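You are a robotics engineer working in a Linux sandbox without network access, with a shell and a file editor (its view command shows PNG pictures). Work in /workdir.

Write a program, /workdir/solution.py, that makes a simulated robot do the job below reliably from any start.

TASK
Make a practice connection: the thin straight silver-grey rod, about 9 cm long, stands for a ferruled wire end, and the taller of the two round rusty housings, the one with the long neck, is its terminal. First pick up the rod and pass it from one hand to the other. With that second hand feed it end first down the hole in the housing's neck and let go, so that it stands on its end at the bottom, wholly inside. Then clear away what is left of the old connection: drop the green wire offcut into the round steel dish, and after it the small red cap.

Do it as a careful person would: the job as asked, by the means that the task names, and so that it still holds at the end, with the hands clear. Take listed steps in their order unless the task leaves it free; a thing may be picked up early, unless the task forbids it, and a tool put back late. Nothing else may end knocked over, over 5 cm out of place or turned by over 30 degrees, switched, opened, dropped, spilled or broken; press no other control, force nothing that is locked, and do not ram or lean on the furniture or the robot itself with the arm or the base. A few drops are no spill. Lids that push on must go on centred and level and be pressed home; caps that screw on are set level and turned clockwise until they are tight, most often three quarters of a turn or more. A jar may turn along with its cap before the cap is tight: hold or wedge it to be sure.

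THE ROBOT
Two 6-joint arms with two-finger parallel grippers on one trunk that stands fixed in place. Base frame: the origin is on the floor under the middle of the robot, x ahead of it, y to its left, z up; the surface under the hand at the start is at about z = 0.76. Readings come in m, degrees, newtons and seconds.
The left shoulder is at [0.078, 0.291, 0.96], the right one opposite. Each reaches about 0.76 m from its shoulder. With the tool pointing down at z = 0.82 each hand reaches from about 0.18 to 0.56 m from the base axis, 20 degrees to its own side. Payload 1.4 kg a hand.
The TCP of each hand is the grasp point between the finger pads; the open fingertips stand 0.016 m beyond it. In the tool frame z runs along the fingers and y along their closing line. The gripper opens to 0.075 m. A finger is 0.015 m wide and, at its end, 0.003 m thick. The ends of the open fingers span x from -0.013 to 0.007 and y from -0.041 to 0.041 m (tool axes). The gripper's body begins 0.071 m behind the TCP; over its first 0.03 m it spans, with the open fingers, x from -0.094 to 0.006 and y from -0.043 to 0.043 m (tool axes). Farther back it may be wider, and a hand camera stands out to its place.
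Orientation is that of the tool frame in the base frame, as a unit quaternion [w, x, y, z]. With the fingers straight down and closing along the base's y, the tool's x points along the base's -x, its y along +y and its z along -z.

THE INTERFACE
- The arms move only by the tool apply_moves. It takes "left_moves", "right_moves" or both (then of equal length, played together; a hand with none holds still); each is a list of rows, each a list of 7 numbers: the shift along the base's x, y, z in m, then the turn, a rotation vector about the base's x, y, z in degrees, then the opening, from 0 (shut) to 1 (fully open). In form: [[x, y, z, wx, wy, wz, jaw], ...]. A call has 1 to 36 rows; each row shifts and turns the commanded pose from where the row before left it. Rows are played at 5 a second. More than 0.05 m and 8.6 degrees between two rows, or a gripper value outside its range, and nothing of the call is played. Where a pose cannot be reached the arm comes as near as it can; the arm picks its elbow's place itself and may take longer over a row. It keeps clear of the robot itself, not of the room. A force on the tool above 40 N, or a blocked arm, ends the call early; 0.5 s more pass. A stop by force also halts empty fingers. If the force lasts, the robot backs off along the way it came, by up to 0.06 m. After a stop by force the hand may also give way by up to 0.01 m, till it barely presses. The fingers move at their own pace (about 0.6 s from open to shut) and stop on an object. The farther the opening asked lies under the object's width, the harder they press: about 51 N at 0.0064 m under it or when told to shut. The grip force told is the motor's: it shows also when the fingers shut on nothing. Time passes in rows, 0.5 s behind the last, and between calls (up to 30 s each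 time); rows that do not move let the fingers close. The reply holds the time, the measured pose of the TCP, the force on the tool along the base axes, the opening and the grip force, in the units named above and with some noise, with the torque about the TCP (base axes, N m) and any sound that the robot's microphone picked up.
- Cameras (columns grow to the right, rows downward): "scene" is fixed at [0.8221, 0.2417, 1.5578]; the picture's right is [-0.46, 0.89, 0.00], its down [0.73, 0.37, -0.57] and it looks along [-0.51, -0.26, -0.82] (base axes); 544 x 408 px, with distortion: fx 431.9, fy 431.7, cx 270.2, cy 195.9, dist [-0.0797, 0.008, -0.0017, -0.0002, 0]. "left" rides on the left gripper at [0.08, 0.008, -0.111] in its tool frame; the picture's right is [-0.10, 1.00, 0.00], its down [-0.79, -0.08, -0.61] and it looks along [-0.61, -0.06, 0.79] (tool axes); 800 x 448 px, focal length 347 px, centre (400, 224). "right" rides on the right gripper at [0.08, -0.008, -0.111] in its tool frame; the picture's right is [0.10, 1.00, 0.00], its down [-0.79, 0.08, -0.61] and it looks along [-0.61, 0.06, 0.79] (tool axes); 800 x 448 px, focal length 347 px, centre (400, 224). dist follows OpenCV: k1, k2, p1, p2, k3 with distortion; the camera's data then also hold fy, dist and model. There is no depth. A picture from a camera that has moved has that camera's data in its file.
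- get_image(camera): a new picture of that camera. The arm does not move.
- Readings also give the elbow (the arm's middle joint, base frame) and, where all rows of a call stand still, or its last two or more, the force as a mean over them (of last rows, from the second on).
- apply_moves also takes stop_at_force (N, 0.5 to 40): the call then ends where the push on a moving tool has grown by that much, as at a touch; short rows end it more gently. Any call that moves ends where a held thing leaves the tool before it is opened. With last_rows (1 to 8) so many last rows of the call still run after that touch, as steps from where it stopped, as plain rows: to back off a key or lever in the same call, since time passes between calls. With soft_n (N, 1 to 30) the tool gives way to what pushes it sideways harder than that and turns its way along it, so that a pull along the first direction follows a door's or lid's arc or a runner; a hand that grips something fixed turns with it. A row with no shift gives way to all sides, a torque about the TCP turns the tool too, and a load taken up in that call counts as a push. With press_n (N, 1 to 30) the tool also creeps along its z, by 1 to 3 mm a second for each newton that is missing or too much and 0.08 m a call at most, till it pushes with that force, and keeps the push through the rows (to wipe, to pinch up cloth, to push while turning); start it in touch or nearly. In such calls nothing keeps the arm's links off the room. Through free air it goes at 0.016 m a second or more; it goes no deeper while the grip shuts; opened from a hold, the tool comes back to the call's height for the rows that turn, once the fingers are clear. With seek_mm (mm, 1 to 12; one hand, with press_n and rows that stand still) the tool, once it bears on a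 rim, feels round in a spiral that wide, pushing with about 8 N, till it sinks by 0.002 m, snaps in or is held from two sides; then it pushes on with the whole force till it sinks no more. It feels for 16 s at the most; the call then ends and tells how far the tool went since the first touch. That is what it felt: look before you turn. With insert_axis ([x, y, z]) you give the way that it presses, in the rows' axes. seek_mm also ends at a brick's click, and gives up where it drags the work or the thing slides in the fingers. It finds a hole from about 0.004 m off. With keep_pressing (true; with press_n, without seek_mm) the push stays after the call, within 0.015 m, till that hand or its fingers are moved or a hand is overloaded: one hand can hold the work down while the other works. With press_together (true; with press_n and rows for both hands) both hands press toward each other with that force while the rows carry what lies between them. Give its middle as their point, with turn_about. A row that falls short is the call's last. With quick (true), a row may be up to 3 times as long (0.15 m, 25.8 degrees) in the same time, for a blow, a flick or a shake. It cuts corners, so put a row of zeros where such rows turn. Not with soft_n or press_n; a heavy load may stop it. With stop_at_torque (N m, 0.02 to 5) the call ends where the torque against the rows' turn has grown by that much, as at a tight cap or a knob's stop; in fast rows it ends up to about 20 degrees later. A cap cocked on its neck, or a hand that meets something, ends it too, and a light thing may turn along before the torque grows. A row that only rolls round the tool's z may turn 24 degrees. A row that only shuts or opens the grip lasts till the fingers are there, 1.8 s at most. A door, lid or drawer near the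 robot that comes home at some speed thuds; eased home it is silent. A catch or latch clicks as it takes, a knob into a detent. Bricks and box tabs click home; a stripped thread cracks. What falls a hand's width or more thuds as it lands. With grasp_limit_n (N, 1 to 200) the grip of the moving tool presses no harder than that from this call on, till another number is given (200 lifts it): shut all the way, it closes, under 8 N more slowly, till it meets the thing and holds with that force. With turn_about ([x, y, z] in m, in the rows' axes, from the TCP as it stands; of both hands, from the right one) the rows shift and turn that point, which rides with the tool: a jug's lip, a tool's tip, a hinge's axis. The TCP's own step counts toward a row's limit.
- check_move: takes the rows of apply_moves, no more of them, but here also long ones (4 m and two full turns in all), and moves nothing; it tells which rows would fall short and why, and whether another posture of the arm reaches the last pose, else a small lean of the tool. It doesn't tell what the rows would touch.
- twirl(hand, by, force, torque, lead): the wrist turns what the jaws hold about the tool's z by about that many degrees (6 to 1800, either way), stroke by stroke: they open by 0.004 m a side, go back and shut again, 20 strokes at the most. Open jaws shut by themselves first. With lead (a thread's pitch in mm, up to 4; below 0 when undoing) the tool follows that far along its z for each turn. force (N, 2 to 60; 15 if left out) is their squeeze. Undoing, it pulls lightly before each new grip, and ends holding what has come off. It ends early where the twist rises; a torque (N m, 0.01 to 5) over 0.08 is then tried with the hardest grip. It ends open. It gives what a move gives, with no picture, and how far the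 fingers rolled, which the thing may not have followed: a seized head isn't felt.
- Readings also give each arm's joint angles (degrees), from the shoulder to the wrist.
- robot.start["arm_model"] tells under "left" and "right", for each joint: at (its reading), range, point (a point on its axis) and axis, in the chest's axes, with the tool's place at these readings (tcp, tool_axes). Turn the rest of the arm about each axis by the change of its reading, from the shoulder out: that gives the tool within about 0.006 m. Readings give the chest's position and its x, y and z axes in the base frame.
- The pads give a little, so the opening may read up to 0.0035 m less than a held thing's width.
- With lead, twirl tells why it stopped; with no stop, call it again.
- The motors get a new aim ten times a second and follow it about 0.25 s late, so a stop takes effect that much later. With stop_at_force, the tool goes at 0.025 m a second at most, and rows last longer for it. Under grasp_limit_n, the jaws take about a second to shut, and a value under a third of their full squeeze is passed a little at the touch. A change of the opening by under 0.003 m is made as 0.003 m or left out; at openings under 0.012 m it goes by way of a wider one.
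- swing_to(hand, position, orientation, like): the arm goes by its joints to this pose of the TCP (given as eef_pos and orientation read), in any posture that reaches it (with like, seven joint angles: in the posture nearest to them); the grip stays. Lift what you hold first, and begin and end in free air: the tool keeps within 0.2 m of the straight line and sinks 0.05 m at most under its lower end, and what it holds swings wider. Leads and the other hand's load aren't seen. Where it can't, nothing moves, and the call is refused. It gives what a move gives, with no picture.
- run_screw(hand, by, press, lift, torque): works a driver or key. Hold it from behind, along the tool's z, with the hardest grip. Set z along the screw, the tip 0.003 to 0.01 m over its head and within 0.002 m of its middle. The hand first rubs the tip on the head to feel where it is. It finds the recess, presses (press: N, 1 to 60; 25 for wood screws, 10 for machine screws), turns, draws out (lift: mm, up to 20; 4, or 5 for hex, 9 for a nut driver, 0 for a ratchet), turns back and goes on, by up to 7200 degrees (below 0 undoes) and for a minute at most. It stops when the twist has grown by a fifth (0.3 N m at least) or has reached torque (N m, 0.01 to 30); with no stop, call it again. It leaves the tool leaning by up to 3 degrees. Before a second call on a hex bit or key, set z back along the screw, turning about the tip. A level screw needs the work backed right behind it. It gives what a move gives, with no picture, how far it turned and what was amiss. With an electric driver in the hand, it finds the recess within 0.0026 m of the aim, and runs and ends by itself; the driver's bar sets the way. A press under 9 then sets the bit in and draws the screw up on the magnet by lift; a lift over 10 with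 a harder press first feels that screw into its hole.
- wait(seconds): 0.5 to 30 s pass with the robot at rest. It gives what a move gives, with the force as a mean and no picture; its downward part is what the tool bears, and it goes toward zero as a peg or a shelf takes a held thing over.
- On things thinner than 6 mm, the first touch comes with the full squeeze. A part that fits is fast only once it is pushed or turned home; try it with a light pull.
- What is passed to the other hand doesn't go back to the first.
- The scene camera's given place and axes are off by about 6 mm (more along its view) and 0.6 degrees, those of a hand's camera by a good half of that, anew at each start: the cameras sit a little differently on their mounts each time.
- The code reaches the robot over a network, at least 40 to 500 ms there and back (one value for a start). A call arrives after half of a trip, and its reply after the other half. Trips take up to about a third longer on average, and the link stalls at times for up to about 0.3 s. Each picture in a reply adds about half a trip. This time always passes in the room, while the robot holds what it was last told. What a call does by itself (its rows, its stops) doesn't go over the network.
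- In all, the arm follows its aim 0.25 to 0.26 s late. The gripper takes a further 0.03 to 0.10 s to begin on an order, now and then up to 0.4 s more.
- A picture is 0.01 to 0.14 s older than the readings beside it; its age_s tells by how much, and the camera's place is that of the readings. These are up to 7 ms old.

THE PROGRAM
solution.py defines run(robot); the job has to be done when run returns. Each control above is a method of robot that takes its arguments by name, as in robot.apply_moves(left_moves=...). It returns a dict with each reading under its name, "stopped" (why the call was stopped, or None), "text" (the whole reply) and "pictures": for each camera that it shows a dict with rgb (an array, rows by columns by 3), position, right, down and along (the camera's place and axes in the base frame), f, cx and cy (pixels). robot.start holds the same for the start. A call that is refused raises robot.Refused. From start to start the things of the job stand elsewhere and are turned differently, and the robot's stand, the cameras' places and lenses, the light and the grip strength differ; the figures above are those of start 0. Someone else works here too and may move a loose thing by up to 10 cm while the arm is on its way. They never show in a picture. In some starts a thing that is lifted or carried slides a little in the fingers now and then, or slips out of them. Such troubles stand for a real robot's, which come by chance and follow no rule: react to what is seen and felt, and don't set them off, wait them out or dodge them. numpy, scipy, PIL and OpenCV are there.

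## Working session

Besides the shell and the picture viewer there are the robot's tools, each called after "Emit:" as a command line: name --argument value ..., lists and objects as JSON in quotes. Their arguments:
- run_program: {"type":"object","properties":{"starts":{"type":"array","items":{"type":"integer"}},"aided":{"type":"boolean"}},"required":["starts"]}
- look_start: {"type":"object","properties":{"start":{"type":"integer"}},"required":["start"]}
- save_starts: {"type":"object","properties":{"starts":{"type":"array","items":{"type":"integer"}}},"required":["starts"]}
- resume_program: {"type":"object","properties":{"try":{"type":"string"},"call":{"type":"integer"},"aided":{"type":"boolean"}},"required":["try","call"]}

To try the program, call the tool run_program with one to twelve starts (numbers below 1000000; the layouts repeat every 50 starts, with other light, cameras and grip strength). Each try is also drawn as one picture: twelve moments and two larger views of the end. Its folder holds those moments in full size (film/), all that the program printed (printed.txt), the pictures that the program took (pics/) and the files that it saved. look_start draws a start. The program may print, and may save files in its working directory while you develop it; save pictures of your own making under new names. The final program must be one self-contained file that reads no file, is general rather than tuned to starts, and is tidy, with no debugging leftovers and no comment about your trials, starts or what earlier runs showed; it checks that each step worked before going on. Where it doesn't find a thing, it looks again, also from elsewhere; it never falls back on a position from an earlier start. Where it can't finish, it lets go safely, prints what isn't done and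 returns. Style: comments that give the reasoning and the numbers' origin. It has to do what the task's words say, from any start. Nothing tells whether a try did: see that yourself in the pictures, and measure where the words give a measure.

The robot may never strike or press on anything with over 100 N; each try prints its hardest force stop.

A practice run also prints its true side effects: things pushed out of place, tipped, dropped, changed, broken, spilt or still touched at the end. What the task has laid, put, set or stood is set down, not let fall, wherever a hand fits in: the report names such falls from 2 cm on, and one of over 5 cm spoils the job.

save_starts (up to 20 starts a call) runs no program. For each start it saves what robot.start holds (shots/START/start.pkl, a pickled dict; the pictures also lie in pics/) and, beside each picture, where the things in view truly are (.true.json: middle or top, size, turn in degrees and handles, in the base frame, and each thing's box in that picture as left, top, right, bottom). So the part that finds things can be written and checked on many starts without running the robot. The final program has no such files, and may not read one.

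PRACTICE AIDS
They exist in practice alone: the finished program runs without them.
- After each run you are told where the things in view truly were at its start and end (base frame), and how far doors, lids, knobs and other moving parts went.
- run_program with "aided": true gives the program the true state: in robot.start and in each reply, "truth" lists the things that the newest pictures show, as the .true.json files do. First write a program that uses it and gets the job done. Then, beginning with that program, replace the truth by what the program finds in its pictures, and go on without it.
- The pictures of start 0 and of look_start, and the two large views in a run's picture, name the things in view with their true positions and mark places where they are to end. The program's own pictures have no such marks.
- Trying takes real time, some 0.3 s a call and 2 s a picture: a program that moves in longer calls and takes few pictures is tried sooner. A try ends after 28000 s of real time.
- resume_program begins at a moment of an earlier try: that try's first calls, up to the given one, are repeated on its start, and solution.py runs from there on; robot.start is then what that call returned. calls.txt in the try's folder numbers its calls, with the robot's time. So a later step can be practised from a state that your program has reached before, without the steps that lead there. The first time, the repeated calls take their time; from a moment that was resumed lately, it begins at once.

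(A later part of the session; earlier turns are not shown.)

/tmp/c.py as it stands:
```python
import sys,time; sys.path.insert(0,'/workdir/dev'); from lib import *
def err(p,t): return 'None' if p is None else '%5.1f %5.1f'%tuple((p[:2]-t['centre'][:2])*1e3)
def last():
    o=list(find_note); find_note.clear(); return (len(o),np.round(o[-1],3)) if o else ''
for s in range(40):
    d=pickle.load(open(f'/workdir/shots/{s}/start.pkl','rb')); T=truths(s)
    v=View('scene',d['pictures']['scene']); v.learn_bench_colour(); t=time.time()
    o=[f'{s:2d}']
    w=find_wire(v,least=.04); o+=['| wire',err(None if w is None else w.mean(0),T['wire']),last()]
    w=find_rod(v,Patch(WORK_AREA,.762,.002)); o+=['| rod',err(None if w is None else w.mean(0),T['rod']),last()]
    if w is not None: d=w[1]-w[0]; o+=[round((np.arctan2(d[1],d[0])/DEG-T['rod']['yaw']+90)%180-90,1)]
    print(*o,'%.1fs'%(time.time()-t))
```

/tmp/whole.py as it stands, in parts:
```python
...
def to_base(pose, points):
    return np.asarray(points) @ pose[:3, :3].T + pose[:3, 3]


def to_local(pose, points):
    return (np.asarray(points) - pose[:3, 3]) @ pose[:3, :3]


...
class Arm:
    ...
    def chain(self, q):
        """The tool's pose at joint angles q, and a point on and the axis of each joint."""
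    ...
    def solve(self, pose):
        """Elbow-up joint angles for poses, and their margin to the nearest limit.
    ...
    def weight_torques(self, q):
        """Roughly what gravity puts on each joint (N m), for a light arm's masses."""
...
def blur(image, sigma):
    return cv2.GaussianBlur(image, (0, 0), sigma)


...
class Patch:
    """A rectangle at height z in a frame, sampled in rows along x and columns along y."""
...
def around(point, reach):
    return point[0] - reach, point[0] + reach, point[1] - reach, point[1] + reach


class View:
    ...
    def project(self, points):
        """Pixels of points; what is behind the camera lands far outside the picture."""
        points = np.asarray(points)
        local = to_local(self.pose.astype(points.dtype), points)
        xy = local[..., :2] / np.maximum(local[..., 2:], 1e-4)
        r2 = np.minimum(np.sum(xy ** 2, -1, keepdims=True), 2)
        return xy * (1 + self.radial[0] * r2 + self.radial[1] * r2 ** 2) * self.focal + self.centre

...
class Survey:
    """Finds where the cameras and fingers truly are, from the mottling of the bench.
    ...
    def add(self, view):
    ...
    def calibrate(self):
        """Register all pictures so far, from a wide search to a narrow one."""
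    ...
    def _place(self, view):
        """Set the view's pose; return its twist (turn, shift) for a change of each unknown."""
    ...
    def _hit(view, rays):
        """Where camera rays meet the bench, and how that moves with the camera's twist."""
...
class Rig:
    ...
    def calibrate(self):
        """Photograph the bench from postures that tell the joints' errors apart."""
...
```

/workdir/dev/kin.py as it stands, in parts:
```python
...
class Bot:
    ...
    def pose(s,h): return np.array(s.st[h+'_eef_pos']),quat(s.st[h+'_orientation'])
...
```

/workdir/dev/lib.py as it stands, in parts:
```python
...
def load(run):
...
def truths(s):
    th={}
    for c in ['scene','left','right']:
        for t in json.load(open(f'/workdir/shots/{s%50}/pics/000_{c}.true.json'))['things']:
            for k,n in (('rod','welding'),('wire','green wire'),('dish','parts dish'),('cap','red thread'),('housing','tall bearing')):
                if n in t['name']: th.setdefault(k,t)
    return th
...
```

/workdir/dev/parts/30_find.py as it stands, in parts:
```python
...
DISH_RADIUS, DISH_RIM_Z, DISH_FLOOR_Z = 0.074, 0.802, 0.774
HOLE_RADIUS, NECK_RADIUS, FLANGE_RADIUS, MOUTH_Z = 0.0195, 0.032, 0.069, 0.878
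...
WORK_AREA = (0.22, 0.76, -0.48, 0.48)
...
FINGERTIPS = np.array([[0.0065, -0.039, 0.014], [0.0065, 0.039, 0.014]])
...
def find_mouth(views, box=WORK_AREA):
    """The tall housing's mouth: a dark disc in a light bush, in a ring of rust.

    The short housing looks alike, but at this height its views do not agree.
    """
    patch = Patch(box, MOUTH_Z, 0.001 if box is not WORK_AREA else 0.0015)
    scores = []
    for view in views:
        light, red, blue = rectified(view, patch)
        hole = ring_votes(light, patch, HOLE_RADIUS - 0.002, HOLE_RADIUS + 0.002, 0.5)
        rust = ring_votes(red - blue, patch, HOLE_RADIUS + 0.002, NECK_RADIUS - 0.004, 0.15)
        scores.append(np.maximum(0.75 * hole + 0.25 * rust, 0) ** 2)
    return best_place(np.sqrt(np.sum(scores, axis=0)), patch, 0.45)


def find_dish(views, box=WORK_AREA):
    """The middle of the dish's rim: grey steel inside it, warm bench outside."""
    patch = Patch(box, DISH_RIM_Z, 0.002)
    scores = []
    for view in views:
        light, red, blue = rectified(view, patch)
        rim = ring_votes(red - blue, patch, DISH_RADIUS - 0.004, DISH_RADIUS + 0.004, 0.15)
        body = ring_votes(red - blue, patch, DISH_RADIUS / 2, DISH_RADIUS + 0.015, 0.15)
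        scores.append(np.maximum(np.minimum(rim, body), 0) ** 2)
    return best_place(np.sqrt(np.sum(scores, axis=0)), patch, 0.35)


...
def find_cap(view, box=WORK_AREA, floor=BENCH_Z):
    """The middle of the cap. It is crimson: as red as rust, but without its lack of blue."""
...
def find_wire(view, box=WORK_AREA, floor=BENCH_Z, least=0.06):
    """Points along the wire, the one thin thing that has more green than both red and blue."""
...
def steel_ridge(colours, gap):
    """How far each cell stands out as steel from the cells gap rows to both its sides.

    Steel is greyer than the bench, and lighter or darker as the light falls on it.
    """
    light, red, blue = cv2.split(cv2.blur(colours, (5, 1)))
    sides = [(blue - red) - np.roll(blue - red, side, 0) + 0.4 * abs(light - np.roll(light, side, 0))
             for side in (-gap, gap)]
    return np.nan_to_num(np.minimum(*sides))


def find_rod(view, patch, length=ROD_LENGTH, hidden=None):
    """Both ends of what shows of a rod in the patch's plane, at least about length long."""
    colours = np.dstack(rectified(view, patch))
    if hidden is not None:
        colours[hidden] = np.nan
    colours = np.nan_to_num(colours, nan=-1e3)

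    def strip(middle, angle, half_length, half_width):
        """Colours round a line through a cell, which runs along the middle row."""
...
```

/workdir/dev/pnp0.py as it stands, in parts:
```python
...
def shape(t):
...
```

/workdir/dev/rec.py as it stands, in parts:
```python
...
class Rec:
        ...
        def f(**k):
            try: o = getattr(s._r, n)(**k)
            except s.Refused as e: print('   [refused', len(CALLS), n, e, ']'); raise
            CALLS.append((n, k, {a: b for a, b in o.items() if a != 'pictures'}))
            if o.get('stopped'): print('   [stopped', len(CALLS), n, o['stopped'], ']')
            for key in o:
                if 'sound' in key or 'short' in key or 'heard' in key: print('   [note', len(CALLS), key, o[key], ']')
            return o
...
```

View /workdir/view/a.png

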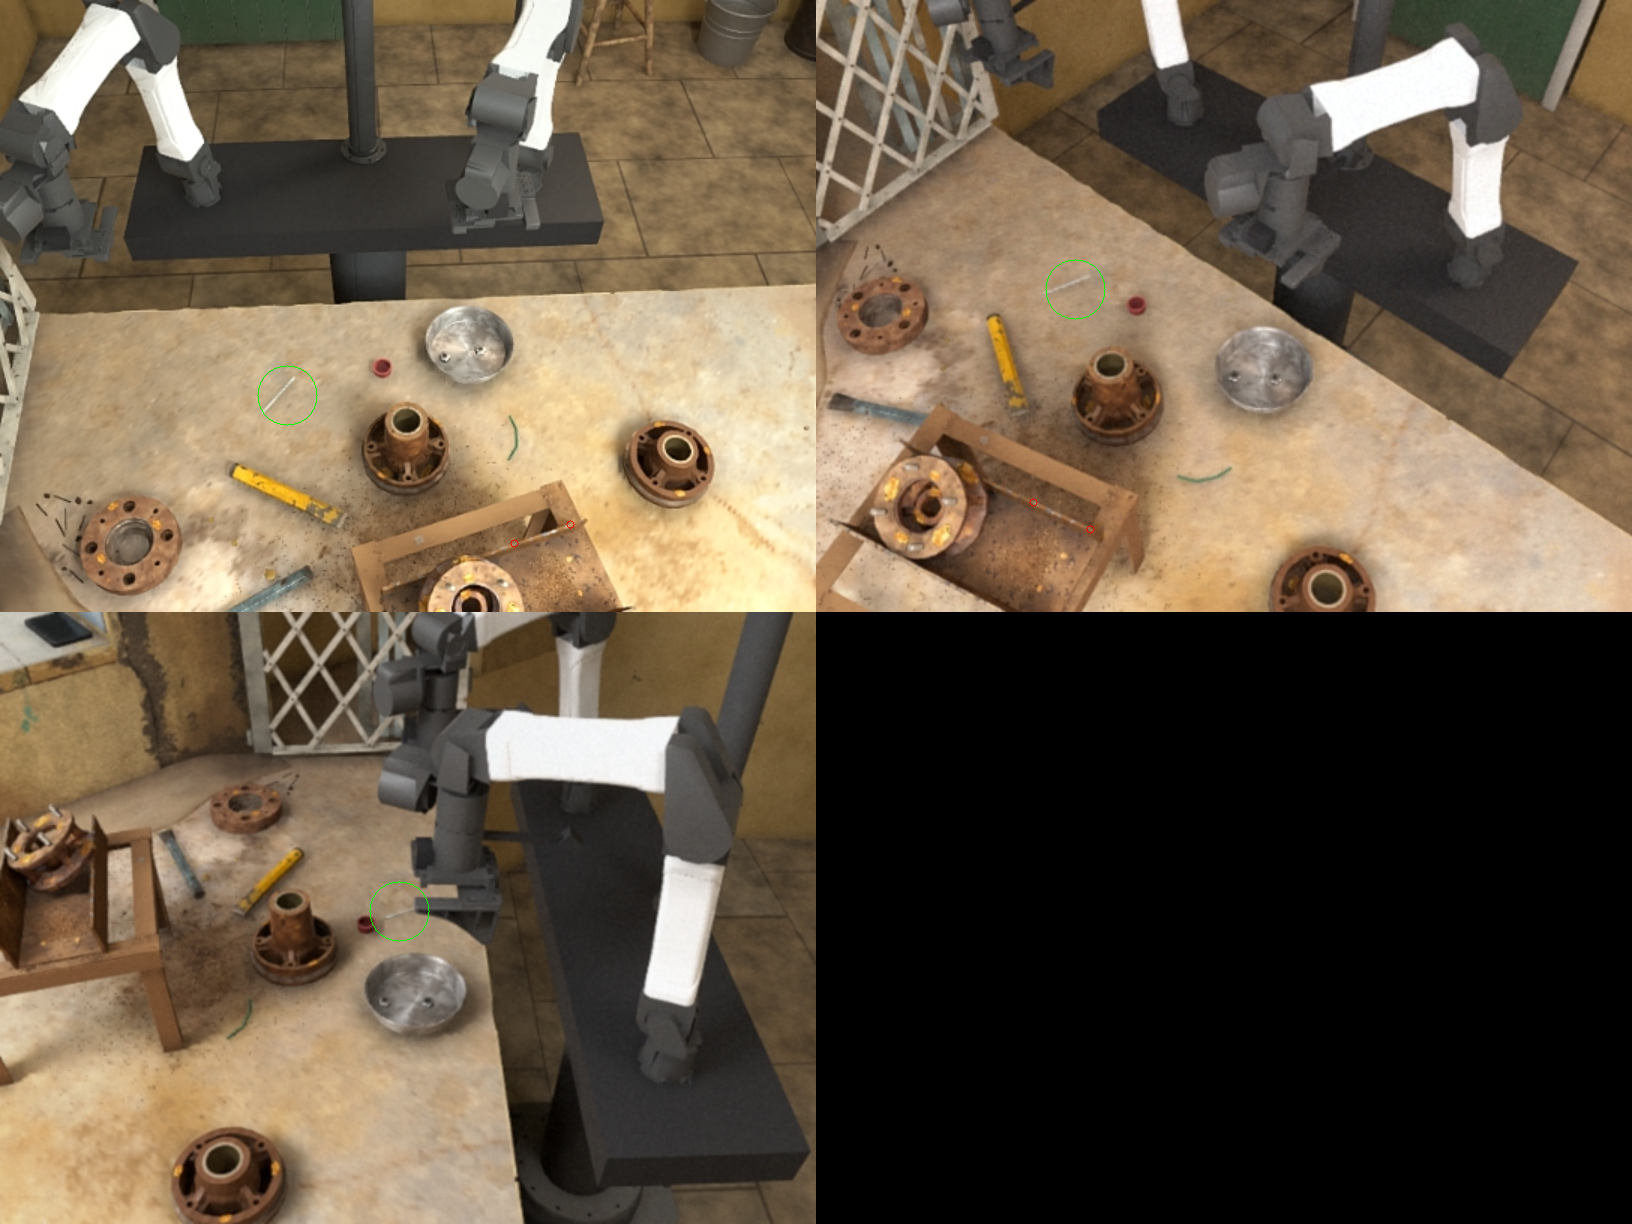

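```bash
cd /workdir; python3 - <<'E'
p='dev/parts/30_find.py'; s=open(p).read()
old=s[s.index('    light, red, blue = cv2.split(cv2.blur(colours, (5, 1)))'):s.index('def find_rod(')]
new='''    light, red, blue = cv2.split(cv2.blur(colours, (5, 1)))
    grey = blue - red
    above, below = (grey - np.roll(grey, side, 0) + 0.4 * abs(light - np.roll(light, side, 0))
                    for side in (-gap, gap))
    return np.minimum(np.minimum(above, below), 2 * grey + 0.06)


'''
s=s.replace(old,new); open(p,'w').write(s)
E
python3 /tmp/c.py | awk '{ $0=substr($0,index($0,"| rod")); print NR-1,$0}' | awk '$4=="None" || $4>25 || $4<-25'
cat > /tmp/d.py <<'E'
import sys,time; sys.path.insert(0,'/workdir/dev'); from lib import *
def err(p,t): return '      -     ' if p is None else '%5.1f %5.1f '%tuple((p[:2]-t['centre'][:2])*1e3)
def last(k=None):
    o=list(find_note); find_note.clear(); return '%5.2f'%(np.ravel(o[-1])[k or 0]) if o else '     '
for r in TOURS:
    D=load(r); T=truths(int(r.split('start')[1])); print(r)
    V=D['V'][1:14]
    print('  all: mouth',err(find_mouth(V),T['housing']),last(),'dish',err(find_dish(V),T['dish']),last())
    for i,v in enumerate(V):
        o=[f'{i+1:2d}']
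        o+=['mouth',err(find_mouth([v]),T['housing']),last()]
        o+=['| dish',err(find_dish([v]),T['dish']),last()]
        o+=['| cap',err(find_cap(v),T['cap']),last()]
        w=find_wire(v); o+=['| wire',err(None if w is None else w.mean(0),T['wire']),last()]
        w=find_rod(v,Patch(WORK_AREA,.762,.002)); o+=['| rod',err(None if w is None else w.mean(0),T['rod']),last(2)]
        print(*o)
E
python3 /tmp/d.py
```

```text
19 | rod -64.1  18.2 (8, array([0.798, 0.131, 0.078])) -51.0 0.4s
005_start0
  all: mouth  10.9  -0.6   2.37 dish  11.5  -1.0   1.93
 1 mouth       -       0.42 | dish  10.8  -0.3   0.90 | cap  13.1  -1.5   1.16 | wire  10.0  -5.2   0.08 | rod  11.8  -2.2   0.09
 2 mouth -95.5 -57.8   0.46 | dish  10.6  -4.5   0.73 | cap  13.7   1.7   1.01 | wire   9.7  -5.2   0.08 | rod  11.5  -1.0   0.09
 3 mouth  10.3  -0.6   0.95 | dish  12.1  -1.4   0.78 | cap  10.2  -0.6   1.04 | wire   9.5  -5.2   0.08 | rod  11.3   0.8   0.09
 4 mouth  10.5  -0.6   0.96 | dish 158.2 -288.9   0.42 | cap 251.1  71.3   0.52 | wire   9.8  -5.1   0.08 | rod 256.1 580.2   0.09
 5 mouth  11.1   0.5   0.46 | dish  12.4  -0.5   0.51 | cap       -       0.00 | wire   9.3  -5.2   0.08 | rod   2.8 463.1   0.08
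 6 mouth  10.7  -0.5   0.96 | dish 165.5 -271.4   0.40 | cap       -       0.00 | wire       -            | rod  11.5  -1.0   0.09
 7 mouth       -       0.43 | dish  11.6  -0.6   0.62 | cap  13.1  -1.6   1.15 | wire   9.9  -5.1   0.08 | rod  22.6 461.2   0.08
 8 mouth       -       0.44 | dish   9.8  -0.5   0.80 | cap  11.3  -2.1   1.27 | wire  -0.3  -4.8   0.06 | rod  14.8   4.8   0.08
 9 mouth  11.3   0.1   0.94 | dish 310.5 -405.0   0.35 | cap       -       0.02 | wire   9.8  -4.9   0.08 | rod       -       0.10
10 mouth  11.5  -1.4   0.59 | dish       -       0.34 | cap       -       0.01 | wire       -            | rod  11.5  -0.4   0.09
11 mouth  11.1  -0.2   0.93 | dish   9.7  -4.1   0.39 | cap       -       0.03 | wire   9.1  -5.3   0.08 | rod       -       0.11
12 mouth -100.3 -56.1   0.48 | dish   7.9  -2.7   0.50 | cap  13.9   1.6   1.00 | wire  11.2  -5.2   0.07 | rod  11.5  -1.0   0.09
13 mouth  11.5  -0.8   0.52 | dish  14.6  -5.5   0.58 | cap  11.3   2.9   1.13 | wire       -            | rod -123.0 492.2   0.09
006_start1
  all: mouth  -0.9   9.4   2.63 dish  -1.2   5.5   2.03
 1 mouth  -1.2   9.6   0.95 | dish  -1.9   5.6   0.92 | cap   4.4   6.3   1.05 | wire  -8.0  10.7   0.08 | rod   3.2   5.8   0.09
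 2 mouth  -1.0   8.6   0.91 | dish       -       0.30 | cap   5.4  11.8   1.14 | wire  -7.6  17.8   0.07 | rod   3.5   8.0   0.09
 3 mouth  -0.2   9.5   0.94 | dish  -0.3   6.9   0.76 | cap   2.3   7.1   1.06 | wire  -8.0   9.3   0.08 | rod   3.1   5.9   0.09
 4 mouth  -1.3   9.8   0.96 | dish 134.4 -195.2   0.45 | cap   3.7   6.0   1.38 | wire  -8.1  11.4   0.08 | rod  82.3 231.4   0.08
 5 mouth  -1.4  10.2   0.54 | dish       -       0.28 | cap       -       0.03 | wire  -8.3  10.5   0.08 | rod       -       0.18
 6 mouth  -1.4   9.7   0.95 | dish 136.6 -185.1   0.39 | cap   3.8   6.2   1.29 | wire  -8.0  10.3   0.08 | rod       -       0.05
 7 mouth       -       0.43 | dish  -2.0   5.9   0.89 | cap   4.6   6.3   1.20 | wire       -            | rod  82.4 255.8   0.09
 8 mouth       -       0.43 | dish  -0.6   6.5   0.78 | cap   2.9   5.8   1.29 | wire  -9.3   7.3   0.08 | rod   2.8   4.9   0.09
 9 mouth  -0.6   9.2   0.93 | dish       -       0.33 | cap   4.4  11.0   1.10 | wire  -7.5  14.2   0.08 | rod       -       0.10
10 mouth  33.6 -304.2   0.48 | dish 291.0 -302.6   0.38 | cap       -       0.00 | wire       -            | rod 346.1 -77.1   0.08
11 mouth  -0.7   9.3   0.92 | dish  -0.6   3.4   0.44 | cap       -       0.02 | wire  -7.6  11.7   0.08 | rod  93.6 217.1   0.08
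12 mouth -111.4 -49.0   0.52 | dish  -1.8   1.9   0.67 | cap   4.9   9.7   1.04 | wire  -7.5  11.8   0.08 | rod   2.8   6.1   0.09
13 mouth       -       0.42 | dish  -1.3   2.4   0.81 | cap   3.1  11.2   1.09 | wire       -            | rod   2.5   7.5   0.09
006_start7
  all: mouth   1.7   0.8   2.57 dish   1.4  -0.3   1.64
 1 mouth       -       0.44 | dish   0.5   0.1   0.87 | cap   4.2  -1.3   1.09 | wire   0.9   5.8   0.08 | rod   2.9  -0.0   0.09
 2 mouth   2.6   1.6   0.85 | dish 311.3 -239.9   0.45 | cap   5.2   4.6   1.14 | wire       -            | rod   4.0   1.3   0.09
 3 mouth  66.4 392.0   0.94 | dish   2.9  -0.1   0.63 | cap   0.1   0.6   0.95 | wire   0.5   5.9   0.08 | rod   1.0   0.8   0.09
 4 mouth   1.5   0.2   0.95 | dish 145.4 -210.0   0.45 | cap   4.7  -2.2   1.09 | wire   0.9   5.5   0.08 | rod   7.4 360.2   0.07
 5 mouth   1.4   0.3   0.97 | dish   2.7   0.7   0.46 | cap       -       0.01 | wire   1.0   5.5   0.08 | rod -13.7 393.9   0.08
 6 mouth   1.7   0.3   0.95 | dish 151.2 -208.9   0.41 | cap       -       0.00 | wire       -            | rod   4.0  -1.8   0.09
 7 mouth       -       0.37 | dish   1.3  -1.1   0.74 | cap   4.3  -1.0   1.09 | wire   1.3   5.4   0.08 | rod -30.2 404.7   0.08
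 8 mouth   1.7   0.5   0.96 | dish   1.9   0.3   0.71 | cap   1.7  -1.9   1.21 | wire       -            | rod   3.7  -2.2   0.09
 9 mouth   2.1   1.9   0.92 | dish 250.9 -401.7   0.36 | cap   4.6   4.3   1.08 | wire       -            | rod       -       0.07
10 mouth       -       0.41 | dish 257.2 -379.3   0.41 | cap       -            | wire 100.0 -364.1   0.06 | rod 273.7 -12.4   0.08
11 mouth   3.3   0.9   0.61 | dish 259.0 -373.9   0.38 | cap 151.6  91.8   0.64 | wire  77.7 -412.2   0.06 | rod 296.5 550.8   0.07
12 mouth -106.2 -70.0   0.57 | dish 335.9 -42.6   0.42 | cap   4.2   2.9   0.96 | wire       -            | rod   3.8  -0.5   0.09
13 mouth       -       0.37 | dish   0.7  -4.0   0.48 | cap   1.9   4.0   1.16 | wire  93.3 -355.7   0.09 | rod   2.2   0.7   0.09
006_start9
  all: mouth  -3.0  -4.0   2.55 dish  -2.6  -3.6   2.17
 1 mouth       -       0.43 | dish  -2.9  -3.3   0.88 | cap  -0.8  -4.2   1.19 | wire   1.7  -5.9   0.08 | rod  -2.8  -4.5   0.09
 2 mouth  -3.7  -3.9   0.48 | dish  -3.1  -3.8   0.80 | cap  -0.2  -1.2   0.99 | wire       -            | rod 260.0 372.3   0.09
 3 mouth  -3.5  -3.9   0.96 | dish  -1.7  -3.9   0.74 | cap  -3.9  -2.0   1.20 | wire   1.6  -6.2   0.08 | rod  -6.0  -3.7   0.09
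 4 mouth  -3.4  -4.7   0.96 | dish  -2.3  -3.4   0.48 | cap       -       0.02 | wire   1.4  -6.5   0.08 | rod  30.8 325.3   0.07
 5 mouth       -       0.43 | dish       -       0.30 | cap       -       0.02 | wire   1.5  -6.1   0.08 | rod  25.1 342.3   0.07
 6 mouth  -3.0  -4.6   0.95 | dish 286.0 -327.5   0.38 | cap       -       0.02 | wire   1.4  -6.0   0.08 | rod  -2.7  -4.6   0.09
 7 mouth       -       0.44 | dish  -3.0  -3.0   0.85 | cap  -2.6  -1.9   1.00 | wire   1.6  -5.9   0.08 | rod   1.6 339.2   0.09
 8 mouth  -2.0  -4.0   0.78 | dish  -1.7  -2.5   0.74 | cap  -2.5  -4.6   1.39 | wire  -0.8 -11.7   0.07 | rod  -2.9  -5.5   0.09
 9 mouth -102.2 -76.6   0.51 | dish   1.0  -4.5   0.39 | cap       -       0.00 | wire   1.8  -6.0   0.08 | rod  45.5 318.6   0.08
10 mouth  -3.4  -3.6   0.98 | dish 245.2 -229.8   0.35 | cap       -       0.00 | wire       -            | rod  -3.3  -3.4   0.09
11 mouth  -2.6  -3.2   0.95 | dish  -2.7  -5.2   0.61 | cap       -       0.00 | wire   1.8  -6.3   0.08 | rod  47.9 355.2   0.08
12 mouth       -       0.41 | dish  -1.7  -5.7   0.58 | cap  -0.4  -1.3   0.98 | wire   1.8  -8.1   0.07 | rod  -3.2  -3.6   0.09
13 mouth  -2.7  -3.7   0.97 | dish  -2.8  -7.0   0.70 | cap  -2.8   0.5   1.10 | wire       -            | rod  -3.1  -2.8   0.09
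006_start13
  all: mouth   1.4   2.7   2.44 dish   2.2   0.9   2.09
 1 mouth   1.6 -258.8   0.50 | dish   1.6   1.8   0.84 | cap   5.1  -0.1   1.15 | wire  -4.0   3.2   0.08 | rod   4.4   2.3   0.09
 2 mouth -109.4 -48.7   0.50 | dish   1.8   0.4   0.92 | cap   5.1   2.9   0.99 | wire       -            | rod   4.7   2.0   0.09
 3 mouth   1.5   2.7   0.96 | dish   2.7   1.9   0.76 | cap   2.8   0.5   1.10 | wire  -3.9   3.0   0.08 | rod   3.3   2.1   0.09
 4 mouth   1.2   2.8   0.96 | dish 152.4 -169.5   0.35 | cap       -       0.01 | wire  -4.1   2.7   0.08 | rod  88.1 254.8   0.09
 5 mouth       -       0.43 | dish       -       0.30 | cap       -       0.01 | wire  -4.4   2.8   0.08 | rod 307.4 585.3   0.08
 6 mouth   0.8   2.5   0.49 | dish 154.4 -157.5   0.41 | cap       -       0.00 | wire  -4.1   3.2   0.08 | rod  86.5 231.0   0.09
 7 mouth   1.0   2.5   0.55 | dish   2.2   1.3   0.84 | cap   4.5  -0.5   1.24 | wire       -            | rod   5.3   0.5   0.09
 8 mouth       -       0.37 | dish   2.0   1.8   0.51 | cap   3.2  -0.5   1.44 | wire  -4.2   2.7   0.08 | rod  71.3 220.1   0.09
 9 mouth   1.5   2.8   0.91 | dish       -       0.33 | cap       -       0.02 | wire  -3.8   4.1   0.08 | rod 266.0 -176.5   0.09
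10 mouth   1.2   2.8   0.96 | dish 163.5 -193.4   0.39 | cap       -       0.00 | wire       -            | rod   3.6   3.0   0.09
11 mouth   1.3   2.8   0.92 | dish 162.9 -182.2   0.36 | cap       -       0.02 | wire  -4.1   4.2   0.08 | rod  90.2 306.1   0.07
12 mouth       -       0.40 | dish   2.4   0.6   0.84 | cap   4.9   2.2   0.99 | wire  -4.1   3.7   0.08 | rod  94.9 319.7   0.08
13 mouth   1.7   2.5   0.92 | dish   2.9  -0.3   0.74 | cap   2.3   3.4   1.11 | wire       -            | rod  23.7 387.5   0.09
006_start16
  all: mouth   7.1  28.0   2.62 dish   1.0  14.0   1.54
 1 mouth   7.4  28.8   0.56 | dish   0.8  13.9   0.82 | cap  17.1  16.3   1.22 | wire  -3.3  26.0   0.08 | rod  22.2  22.5   0.09
 2 mouth   6.8  27.8   0.87 | dish       -       0.29 | cap  16.4  20.8   1.21 | wire       -            | rod  23.6  25.0   0.09
 3 mouth   7.2  28.0   0.96 | dish   2.5  14.4   0.54 | cap  13.8  17.2   1.13 | wire  -3.8  25.4   0.08 | rod  21.9  23.4   0.09
 4 mouth   7.1  27.6   0.98 | dish 191.8 -207.8   0.40 | cap       -       0.02 | wire  -3.4  25.7   0.08 | rod -47.2 366.7   0.08
 5 mouth       -       0.44 | dish       -       0.32 | cap       -       0.02 | wire       -            | rod  55.3 712.3   0.09
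 6 mouth   7.5  28.5   0.61 | dish       -       0.34 | cap  15.9  15.7   1.44 | wire       -            | rod  22.3  21.9   0.09
 7 mouth -100.1  95.0   0.47 | dish   0.7  14.7   0.78 | cap       -       0.01 | wire       -            | rod -64.9 430.1   0.08
 8 mouth       -       0.39 | dish   2.5  17.0   0.51 | cap  15.0  15.5   1.48 | wire  -3.9  25.6   0.08 | rod -61.2 344.9   0.08
 9 mouth   7.1  28.3   0.83 | dish 350.3 -308.5   0.39 | cap       -       0.00 | wire  -2.9  26.0   0.08 | rod 258.0 -29.4   0.08
10 mouth   6.0  28.2   0.97 | dish 206.8 -228.1   0.36 | cap       -       0.00 | wire       -            | rod       -       0.11
11 mouth   7.2  28.3   0.94 | dish 212.5 -201.6   0.35 | cap       -       0.01 | wire  -3.2  25.8   0.08 | rod -56.9 451.0   0.09
12 mouth       -       0.33 | dish   0.6  12.2   0.74 | cap  17.3  17.6   1.06 | wire  -3.3  26.0   0.08 | rod  74.4 730.9   0.09
13 mouth   7.3  27.2   0.97 | dish   5.9  15.8   0.40 | cap  14.4  20.0   1.04 | wire  -3.9  25.8   0.08 | rod -193.2 675.7   0.09
006_start20
  all: mouth   3.0   2.6   2.53 dish   3.5   2.4   2.00
 1 mouth   3.3   3.4   0.59 | dish   3.2   3.0   0.85 | cap   5.1   1.1   1.24 | wire  -1.4   5.2   0.08 | rod   4.9   2.1   0.09
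 2 mouth -45.6 237.4   0.48 | dish   3.0   1.5   0.89 | cap   5.5   4.8   1.02 | wire  -1.0   5.5   0.08 | rod   5.4   3.5   0.09
 3 mouth   2.8   2.5   0.95 | dish   3.9   2.2   0.72 | cap   2.9   2.4   1.16 | wire  -1.2   4.8   0.08 | rod   2.8   2.1   0.09
 4 mouth   2.8   2.2   0.96 | dish 144.1 -172.3   0.42 | cap       -       0.02 | wire  -1.5   4.9   0.08 | rod  20.2 224.4   0.08
 5 mouth   2.8   2.2   0.97 | dish   5.9   3.7   0.35 | cap       -       0.02 | wire  -1.4   5.0   0.08 | rod  14.3 245.6   0.07
 6 mouth   2.9   2.5   0.96 | dish 282.8 -262.1   0.40 | cap       -       0.01 | wire       -            | rod   4.9   2.2   0.09
 7 mouth 164.1 -181.9   0.49 | dish   3.4   0.7   0.81 | cap   4.9   1.2   1.18 | wire  -1.2   5.2   0.08 | rod   5.9   2.5   0.08
 8 mouth   3.0   2.8   0.94 | dish   4.4   3.2   0.76 | cap   3.3   1.0   1.38 | wire  -1.9   4.7   0.08 | rod   4.1   1.5   0.09
 9 mouth   3.3   3.2   0.93 | dish       -       0.32 | cap       -       0.01 | wire  -0.8   5.1   0.08 | rod   8.2   5.4   0.08
10 mouth       -       0.43 | dish       -       0.35 | cap       -       0.01 | wire       -            | rod 259.7 -85.6   0.09
11 mouth   4.5   2.5   0.68 | dish   3.7   1.6   0.42 | cap       -       0.04 | wire  -1.0   5.2   0.08 | rod  18.0 235.7   0.07
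12 mouth -104.0 -68.0   0.57 | dish  -0.2  -3.6   0.44 | cap   5.2   4.7   1.01 | wire  -1.0   5.5   0.08 | rod   5.4   3.6   0.09
13 mouth       -       0.36 | dish   3.4  -1.4   0.59 | cap       -       0.01 | wire       -            | rod   4.1   4.0   0.09
006_start25
  all: mouth   4.2  -8.8   2.56 dish   7.0  -5.1   1.73
 1 mouth       -       0.42 | dish   6.8  -4.1   0.86 | cap   6.1  -6.5   1.23 | wire       -            | rod   2.5  -8.2   0.09
 2 mouth   4.3  -8.9   0.82 | dish       -       0.29 | cap   9.2   6.1   0.67 | wire 198.3 -38.4   0.06 | rod   2.9  -5.4   0.09
 3 mouth   4.3  -8.7   0.96 | dish   7.1  -6.3   0.74 | cap   3.4  -3.4   0.95 | wire       -            | rod   0.9  -5.7   0.09
 4 mouth   4.0  -8.8   0.96 | dish 168.4 -195.2   0.43 | cap       -       0.01 | wire  14.1  -7.8   0.08 | rod   2.4  -8.1   0.09
 5 mouth   4.1  -8.8   0.97 | dish       -       0.27 | cap       -       0.01 | wire       -            | rod -92.2 263.2   0.07
 6 mouth   4.1  -8.7   0.96 | dish 178.3 -179.9   0.43 | cap       -       0.00 | wire       -            | rod   3.4  -7.7   0.09
 7 mouth       -       0.42 | dish   7.4  -5.1   0.63 | cap   6.5  -6.2   1.13 | wire  14.3  -7.2   0.08 | rod   3.3  -7.6   0.09
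 8 mouth   4.2  -8.5   0.98 | dish   7.9  -4.1   0.75 | cap   4.2  -6.9   1.25 | wire       -            | rod       -       0.14
 9 mouth   4.3  -8.8   0.90 | dish       -       0.35 | cap       -       0.02 | wire       -            | rod   2.0  -6.2   0.09
10 mouth       -       0.41 | dish       -       0.32 | cap       -       0.00 | wire       -            | rod       -       0.10
11 mouth   5.0  -9.9   0.57 | dish 313.5 -312.6   0.38 | cap       -       0.03 | wire  14.4  -6.8   0.08 | rod -63.8 229.5   0.08
12 mouth -106.1 -77.1   0.58 | dish   4.7  -6.1   0.56 | cap   6.5  -2.9   0.96 | wire -207.0  96.9   0.06 | rod   4.0  -6.1   0.09
13 mouth       -       0.42 | dish   6.9  -7.3   0.69 | cap   4.5  -1.4   1.16 | wire 154.3 -449.8   0.08 | rod   2.0  -5.9   0.09
006_start29
  all: mouth  -4.2 -10.0   2.70 dish  -1.5  -7.6   1.77
 1 mouth  -3.8  -9.0   0.86 | dish  -2.1  -7.8   0.87 | cap  -2.2  -7.1   1.13 | wire       -            | rod  -7.3 -10.9   0.09
 2 mouth  -4.0  -9.3   0.85 | dish 284.3 -221.4   0.42 | cap  -2.6  -2.5   1.41 | wire       -            | rod       -       0.18
 3 mouth  -4.7 -10.1   0.95 | dish  -1.3  -7.3   0.78 | cap  -5.1  -5.7   1.02 | wire   4.1 -10.1   0.08 | rod  -8.9  -8.6   0.09
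 4 mouth  -4.5 -10.3   0.95 | dish 118.1 -232.3   0.40 | cap       -       0.01 | wire   4.3 -10.3   0.08 | rod  72.5  60.8   0.09
 5 mouth  -4.7 -10.2   0.97 | dish   0.2  -4.8   0.53 | cap       -       0.01 | wire   4.1 -10.6   0.08 | rod -65.6 399.5   0.08
 6 mouth  -4.4 -10.2   0.95 | dish 123.5 -226.4   0.38 | cap       -       0.00 | wire       -            | rod  -7.4  -9.9   0.09
 7 mouth       -       0.38 | dish  -1.0  -7.1   0.70 | cap  -2.2  -6.8   1.09 | wire   4.3  -9.7   0.08 | rod  -7.5 -12.2   0.09
 8 mouth  -4.1 -10.1   0.86 | dish  -1.3  -9.4   0.73 | cap  -4.5  -7.9   1.22 | wire       -            | rod 200.0  36.5   0.08
 9 mouth  -4.2  -9.6   0.85 | dish       -       0.32 | cap       -       0.00 | wire   5.8 -16.8   0.07 | rod  -8.0  -7.9   0.09
10 mouth       -       0.43 | dish       -       0.33 | cap       -       0.00 | wire       -            | rod  -8.2  -9.7   0.09
11 mouth  -3.0 -10.4   0.69 | dish  -1.8  -7.8   0.62 | cap       -       0.00 | wire   5.2 -13.6   0.07 | rod -123.8 290.7   0.08
12 mouth -110.2 -82.4   0.56 | dish 271.1 -100.5   0.36 | cap  -2.5  -3.3   1.06 | wire       -            | rod  -8.0  -9.0   0.09
13 mouth -27.5 400.8   0.54 | dish       -       0.35 | cap  -4.3  -2.7   1.24 | wire       -            | rod       -       0.07
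```

```bash
cd /workdir; python3 - <<'E'
p='dev/parts/30_find.py'; s=open(p).read()
old=s[s.index('    light, red, blue = cv2.split(cv2.blur(colours, (5, 1)))'):s.index('def find_rod(')]
new='''    light, red, blue = cv2.split(cv2.blur(colours, (5, 1)))
    grey = blue - red - 2 * np.maximum(-red - np.maximum(blue, 0), 0)
    ridge = 2 * grey + 0.06
    for side in (-gap, gap):
        beside = np.roll(grey, side, 0)
        rise = grey - beside + 0.4 * abs(light - np.roll(light, side, 0))
        # Rust and yellow paint are far warmer than the bench, and other steel is greyer.
        ridge = np.minimum(ridge, rise * (beside > -0.45) * (beside < 0.24))
    return ridge


'''
s=s.replace(old,new)
s=s.replace('patch, 0.45)','patch, 0.72)').replace('patch, 0.35)','patch, 0.5)')
open(p,'w').write(s)
E
python3 /tmp/c.py | awk '{ $0=substr($0,index($0,"| rod")); print NR-1,$0}' | awk '$4=="None" || $4>25 || $4<-25'
python3 /tmp/d.py > /tmp/d.txt; awk '/start/{s=$1} /rod/{ n=$1; $0=substr($0,index($0,"| rod")); if ($3!="-" && ($3>30||$3<-30||$4>30||$4<-30)) print s,n,$0; else if ($3!="-") ok++ } END{print ok}' /tmp/d.txt
cat > dev/model.py <<'E'
# which extra error terms explain the tours?  linear-Gaussian fits around the free camera poses
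import sys,time; sys.path.insert(0,'/workdir/dev'); from lib import *
out={}
for r in TOURS:
    D=load(r); T=truths(int(r.split('start')[1])); V=D['V'][:14]
    S=Survey()
    for v in V: v.bench_colour=None; S.add(v)
    for h,i in(('left',4),('right',9)): S.fingertips[h]=(V[i],FINGERTIPS,D['tips'][h])
    S.calibrate()
    n=6*len(V); H=np.zeros((n,n)); g=np.zeros(n); sc=.0005
    for a,b,ra,rb in S.matches:
        (p,sa),(q,sb)=S._hit(a,ra),S._hit(b,rb); m=p-q
        w=.2/(sc*(1+(m**2).sum(-1)/sc**2))**2
        J=np.concatenate([sa,-sb],-1).reshape(-1,12); W=J.T*np.repeat(w,2)
        rows=np.concatenate([6*v.index+np.arange(6) for v in(a,b)]); H[np.ix_(rows,rows)]+=W@J; g[rows]+=W@m.ravel()
    # anchors
    A=[]
    for v in V[1:]:
        for name,z,p in(('housing',MOUTH_Z,find_mouth([v],around(T['housing']['centre'],.08))),('rod',.762,find_rod(v,Patch(around(T['rod']['centre'],.1),.762,.001))),('dish',DISH_RIM_Z,find_dish([v],around(T['dish']['centre'],.14)))):
            if p is None: continue
            if p.ndim==2:
                if abs(np.linalg.norm(p[1]-p[0])-.086)>.004: continue
                p=p.mean(0)
            sight=p-v.pose[:3,3]; slide=np.eye(3)[:2].copy(); slide[:,2]=-sight[:2]/sight[2]
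            J=np.zeros((2,n)); J[:,6*v.index:6*v.index+6]=np.concatenate([np.cross(sight,slide),slide],-1)
            A.append((name,J,p[:2]-T[name]['centre'][:2]))
    views=[]
    for v in V:
        d=dict(cam=v.camera,pose=v.pose,slope=S._place(v),tool=v.tool)
        if v.reading is not None:
            rd=v.reading; _,d['points'],d['spins']=rd.arm.chain(rd.q); d['q']=rd.q; d['tq']=rd.arm.weight_torques(rd.q); d['base']=rd.arm.base
        views.append(d)
    F=[]
    for hand,(view,points,pixels) in S.fingertips.items():
        local=to_local(view.pose,to_base(view.tool,points)); slide=np.tile(np.eye(3)[:2],(2,1,1)); slide[:,:,2]=-local[:,:2]/local[:,2:]
        slide*=2*view.focal[0]/local[:,2,None,None]
        J=np.zeros((4,len(S.x))); J[:,S.MOUNT[hand]]=-np.concatenate([np.cross(local[:,None],slide),slide],-1).reshape(-1,6)
        F.append((J,2*(view.project(to_base(view.tool,points))-pixels).ravel()))
    out[r]=dict(H=H,g=g,A=A,views=views,x=S.x,mean=S.mean,spread=S.spread,F=F)
pickle.dump(out,open('/workdir/dev/model.pkl','wb'))
E
python3 dev/model.py
```

```text
19 | rod -64.1  18.2 (3, array([0.799, 0.133, 0.078])) -51.0 0.8s
005_start0 4 | rod 256.1 580.2   0.09
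005_start0 7 | rod  78.0 312.9   0.09
005_start0 9 | rod 216.5 -163.6   0.09
006_start1 4 | rod  82.2 231.3   0.08
006_start1 5 | rod 297.6 489.4   0.08
006_start1 7 | rod  85.4 253.5   0.07
006_start1 9 | rod 278.3 -232.5   0.08
006_start1 10 | rod 346.1 -77.0   0.08
006_start1 11 | rod  81.9 290.8   0.09
006_start7 4 | rod  22.0 306.6   0.08
006_start7 5 | rod 270.5 350.3   0.09
006_start7 7 | rod  19.2 372.6   0.07
006_start7 10 | rod 276.6 -13.1   0.07
006_start7 11 | rod -19.8 447.7   0.09
006_start9 4 | rod  31.4 324.6   0.08
006_start9 5 | rod  25.1 342.3   0.07
006_start9 11 | rod  18.2 395.7   0.09
006_start13 4 | rod  88.1 254.8   0.09
006_start13 5 | rod 307.4 585.3   0.08
006_start13 6 | rod  86.3 230.0   0.09
006_start13 8 | rod 265.7   0.2   0.09
006_start13 9 | rod 265.9 -176.3   0.09
006_start13 11 | rod  86.4 327.8   0.07
006_start13 12 | rod  95.5 314.7   0.09
006_start13 13 | rod  25.5 386.7   0.09
006_start16 4 | rod -47.4 367.7   0.08
006_start16 5 | rod  55.3 712.3   0.09
006_start16 7 | rod -63.2 429.0   0.07
006_start16 8 | rod -118.1 -162.9   0.07
006_start16 9 | rod 258.0 -29.4   0.08
006_start16 10 | rod  74.9 -119.1   0.09
006_start16 11 | rod -57.2 452.0   0.09
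006_start16 12 | rod  74.4 730.9   0.09
006_start16 13 | rod -192.6 676.5   0.09
006_start20 4 | rod  20.2 224.4   0.08
006_start20 5 | rod -17.9 291.1   0.08
006_start20 10 | rod 259.7 -85.6   0.09
006_start25 5 | rod -88.5 258.9   0.07
006_start25 8 | rod -82.2 208.2   0.08
006_start25 10 | rod 214.0 -190.1   0.09
006_start25 11 | rod -63.5 230.5   0.08
006_start29 2 | rod -120.1 292.9   0.09
006_start29 4 | rod  78.0 272.1   0.09
006_start29 5 | rod 147.4 619.2   0.08
006_start29 8 | rod 200.2  36.6   0.08
006_start29 11 | rod 203.1  36.0   0.08
006_start29 13 | rod -244.9  65.0   0.09
63
```

```bash
cd /workdir; cat > dev/model2.py <<'E'
import pickle,numpy as np
np.set_printoptions(linewidth=220,suppress=True,precision=2)
DEG=np.pi/180; O=pickle.load(open('/workdir/dev/model.pkl','rb')); E3=np.eye(3)
def rot(v,axis,point): return np.r_[axis,np.cross(axis,v['pose'][:3,3]-point)]
def sh(a): return np.r_[0,0,0,a]
def unit(a): return a/np.linalg.norm(a)
def perp(v,j):
    s=v['spins'][j]; o=v['spins'][1] if j==0 else v['spins'][0] if j<4 else v['spins'][j-1]
    if j in(1,2,3): o=unit(v['points'][j+1]-v['points'][j])
    a=unit(o-s*(o@s)); return a,np.cross(s,a)
# name: (per arm?, sigma, fn(view)->list of twists)
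X={
 'base_xy':(1,.004,lambda v:[sh(E3[0]),sh(E3[1])]),
 'base_z':(1,.003,lambda v:[sh(E3[2])]),
 'base_tilt':(1,.5*DEG,lambda v:[rot(v,E3[k],v['base']) for k in(0,1)]),
 'links':(1,.002,lambda v:[sh(unit(v['points'][j+1]-v['points'][j])) for j in(1,2,3)]),
 'tool_shift':(1,.003,lambda v:[sh(v['tool'][:3,k]) for k in range(3)]),
 'tool_turn':(1,1*DEG,lambda v:[rot(v,v['tool'][:3,k],v['tool'][:3,3]) for k in range(2)]),
 'lateral':(1,.003,lambda v:[sh(v['spins'][1])]),
 'bench_z':(2,.003,lambda v:[sh(E3[2])]),
 'bench_tilt':(2,.5*DEG,lambda v:[rot(v,E3[k],np.array([.45,0,.76])) for k in(0,1)]),
 'arms_common':(3,.5*DEG,lambda v:[rot(v,E3[k],np.array([0,0,.7])) for k in(0,1,2)]),
}
for j in range(6):
    X[f'gain{j}']=(1,.015,lambda v,j=j:[rot(v,v['spins'][j],v['points'][j])*(v['q'][j]-[0,.3,1.3,1.2,1.57,0][j])])
    X[f'sin{j}']=(1,.5*DEG,lambda v,j=j:[rot(v,v['spins'][j],v['points'][j])*f(2*v['q'][j]) for f in(np.sin,np.cos)])
    X[f'axis{j}']=(1,.5*DEG,lambda v,j=j:[rot(v,a,v['points'][j]) for a in perp(v,j)])
def fit(o,extra,anchor,spread=None):
    J=np.vstack([v['slope'] for v in o['views']]); sp=list(o['spread'] if spread is None else spread(o['spread'].copy())); x0=list(o['x']-o['mean']); names=[]
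    for name in extra:
        per,s,fn=X[name]
        for who in (['left'],['right']) if per==1 else (['left','right','scene'],) if per==2 else (['left','right'],):
            k=len(fn(o['views'][1])); C=np.vstack([np.array(fn(v)).T if v['cam'] in who else np.zeros((6,k)) for v in o['views']])
            J=np.hstack([J,C]); sp+=[s]*k; x0+=[0]*k; names+=[name]*k
    sp=np.array(sp); x0=np.array(x0)
    H=J.T@o['H']@J+np.diag(sp**-2.); g=J.T@o['g']+x0/sp**2; c=((x0/sp)**2).sum()
    for Jf,m in o['F']:
        Jf=np.pad(Jf,((0,0),(0,len(sp)-Jf.shape[1]))); H+=Jf.T@Jf; g+=Jf.T@m; c+=m@m
    AA=[]
    for n in('housing','rod','dish'):
        L=[(a,m) for k,a,m in o['A'] if k==n]; AA.append((np.mean([a for a,m in L],0)@J,np.median([m for a,m in L],0),{'housing':.0005,'rod':.001,'dish':.0015}[n]))
    if anchor:
        for a,m,s in AA: H+=a.T@a/s**2; g+=a.T@m/s**2; c+=m@m/s**2
    d=-np.linalg.solve(H,g)
    return dict(nll=c+g@d+np.linalg.slogdet(H)[1]+2*np.log(sp).sum(),x=x0+d,sp=sp,names=names,miss=np.concatenate([(m+a@d)*1e3 for a,m,s in AA]),H=H,J=J,d=d)
if __name__=='__main__':
    chosen=[]
    for _ in range(5):
        base=np.array([fit(o,chosen,1)['nll'] for o in O.values()])
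        res=sorted([(np.array([fit(o,chosen+[n],1)['nll'] for o in O.values()])-base,n) for n in X if n not in chosen],key=lambda t:t[0].sum())
        for d,n in res[:5]: print('  ',n,d.sum().round(),d.round())
        chosen.append(res[0][1]); print(chosen,'free misses',[abs(fit(o,chosen,0)['miss']).max().round(1) for o in O.values()])
E
python3 dev/model2.py
```

```text
   arms_common -1108.0 [-107.  -68.   -5.   -2.   -7. -755.  -21.  -74.  -68.]
   base_xy -1012.0 [ -93.  -66.   -0.   -6.   -1. -708.   -4.  -49.  -85.]
   base_tilt -440.0 [ -51.  -21.   -7.   -3.   -6. -273.  -20.  -41.  -17.]
   gain0 -326.0 [ -11.  -18.    4.   -2.    3. -262.    2.  -18.  -24.]
   sin0 -317.0 [ -11.  -16.    7.   -1.    4. -263.    3.  -16.  -22.]
['arms_common'] free misses [np.float64(7.3), np.float64(5.4), np.float64(1.9), np.float64(9.0), np.float64(1.9), np.float64(6.5), np.float64(2.6), np.float64(3.0), np.float64(10.8)]
   base_xy -92.0 [ -4. -16.   3.  -8.   2. -33.   3.  -8. -32.]
   base_tilt -18.0 [  3.  -4.   2.  -4.   1.  -0.   1.   1. -18.]
   base_z 0.0 [-0. -2.  1.  1. -2.  0.  0.  1.  1.]
   axis4 0.0 [ 0. -1.  0. -0.  0. -0.  0.  0. -0.]
   axis5 1.0 [ 1. -1.  0.  0.  0. -0.  0.  0.  0.]
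['arms_common', 'base_xy'] free misses [np.float64(6.9), np.float64(2.3), np.float64(1.8), np.float64(9.2), np.float64(1.1), np.float64(3.2), np.float64(2.4), np.float64(1.6), np.float64(7.8)]
   bench_z 1.0 [-0.  1.  1.  0. -1. -0.  0.  0.  0.]
   gain4 2.0 [0. 0. 0. 0. 0. 0. 0. 0. 0.]
   base_z 2.0 [ 0.  0.  1.  1. -1. -0.  0.  0. -0.]
   axis3 3.0 [0. 0. 0. 0. 0. 0. 0. 0. 0.]
   axis4 3.0 [0. 0. 0. 0. 0. 0. 0. 0. 0.]
['arms_common', 'base_xy', 'bench_z'] free misses [np.float64(6.9), np.float64(2.4), np.float64(1.9), np.float64(9.3), np.float64(1.3), np.float64(3.0), np.float64(2.4), np.float64(1.5), np.float64(7.9)]
   gain4 2.0 [0. 0. 0. 0. 0. 0. 0. 0. 0.]
   axis3 3.0 [0. 0. 0. 0. 0. 0. 0. 0. 0.]
   sin4 3.0 [0. 0. 0. 0. 0. 0. 0. 0. 0.]
   axis4 3.0 [0. 0. 0. 0. 0. 0. 0. 0. 0.]
   axis5 3.0 [1. 0. 0. 0. 1. 0. 0. 0. 1.]
['arms_common', 'base_xy', 'bench_z', 'gain4'] free misses [np.float64(6.9), np.float64(2.4), np.float64(1.9), np.float64(9.3), np.float64(1.3), np.float64(3.0), np.float64(2.4), np.float64(1.5), np.float64(7.9)]
   sin4 3.0 [0. 0. 0. 0. 0. 0. 0. 0. 0.]
   axis3 3.0 [0. 0. 0. 0. 0. 0. 0. 0. 0.]
   axis4 3.0 [0. 0. 0. 0. 0. 0. 0. 0. 0.]
   axis5 4.0 [1. 0. 0. 0. 1. 0. 0. 0. 1.]
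   base_z 5.0 [1. 0. 1. 1. 1. 0. 1. 0. 0.]
['arms_common', 'base_xy', 'bench_z', 'gain4', 'sin4'] free misses [np.float64(6.8), np.float64(2.4), np.float64(1.9), np.float64(9.3), np.float64(1.3), np.float64(3.0), np.float64(2.4), np.float64(1.5), np.float64(7.9)]
```

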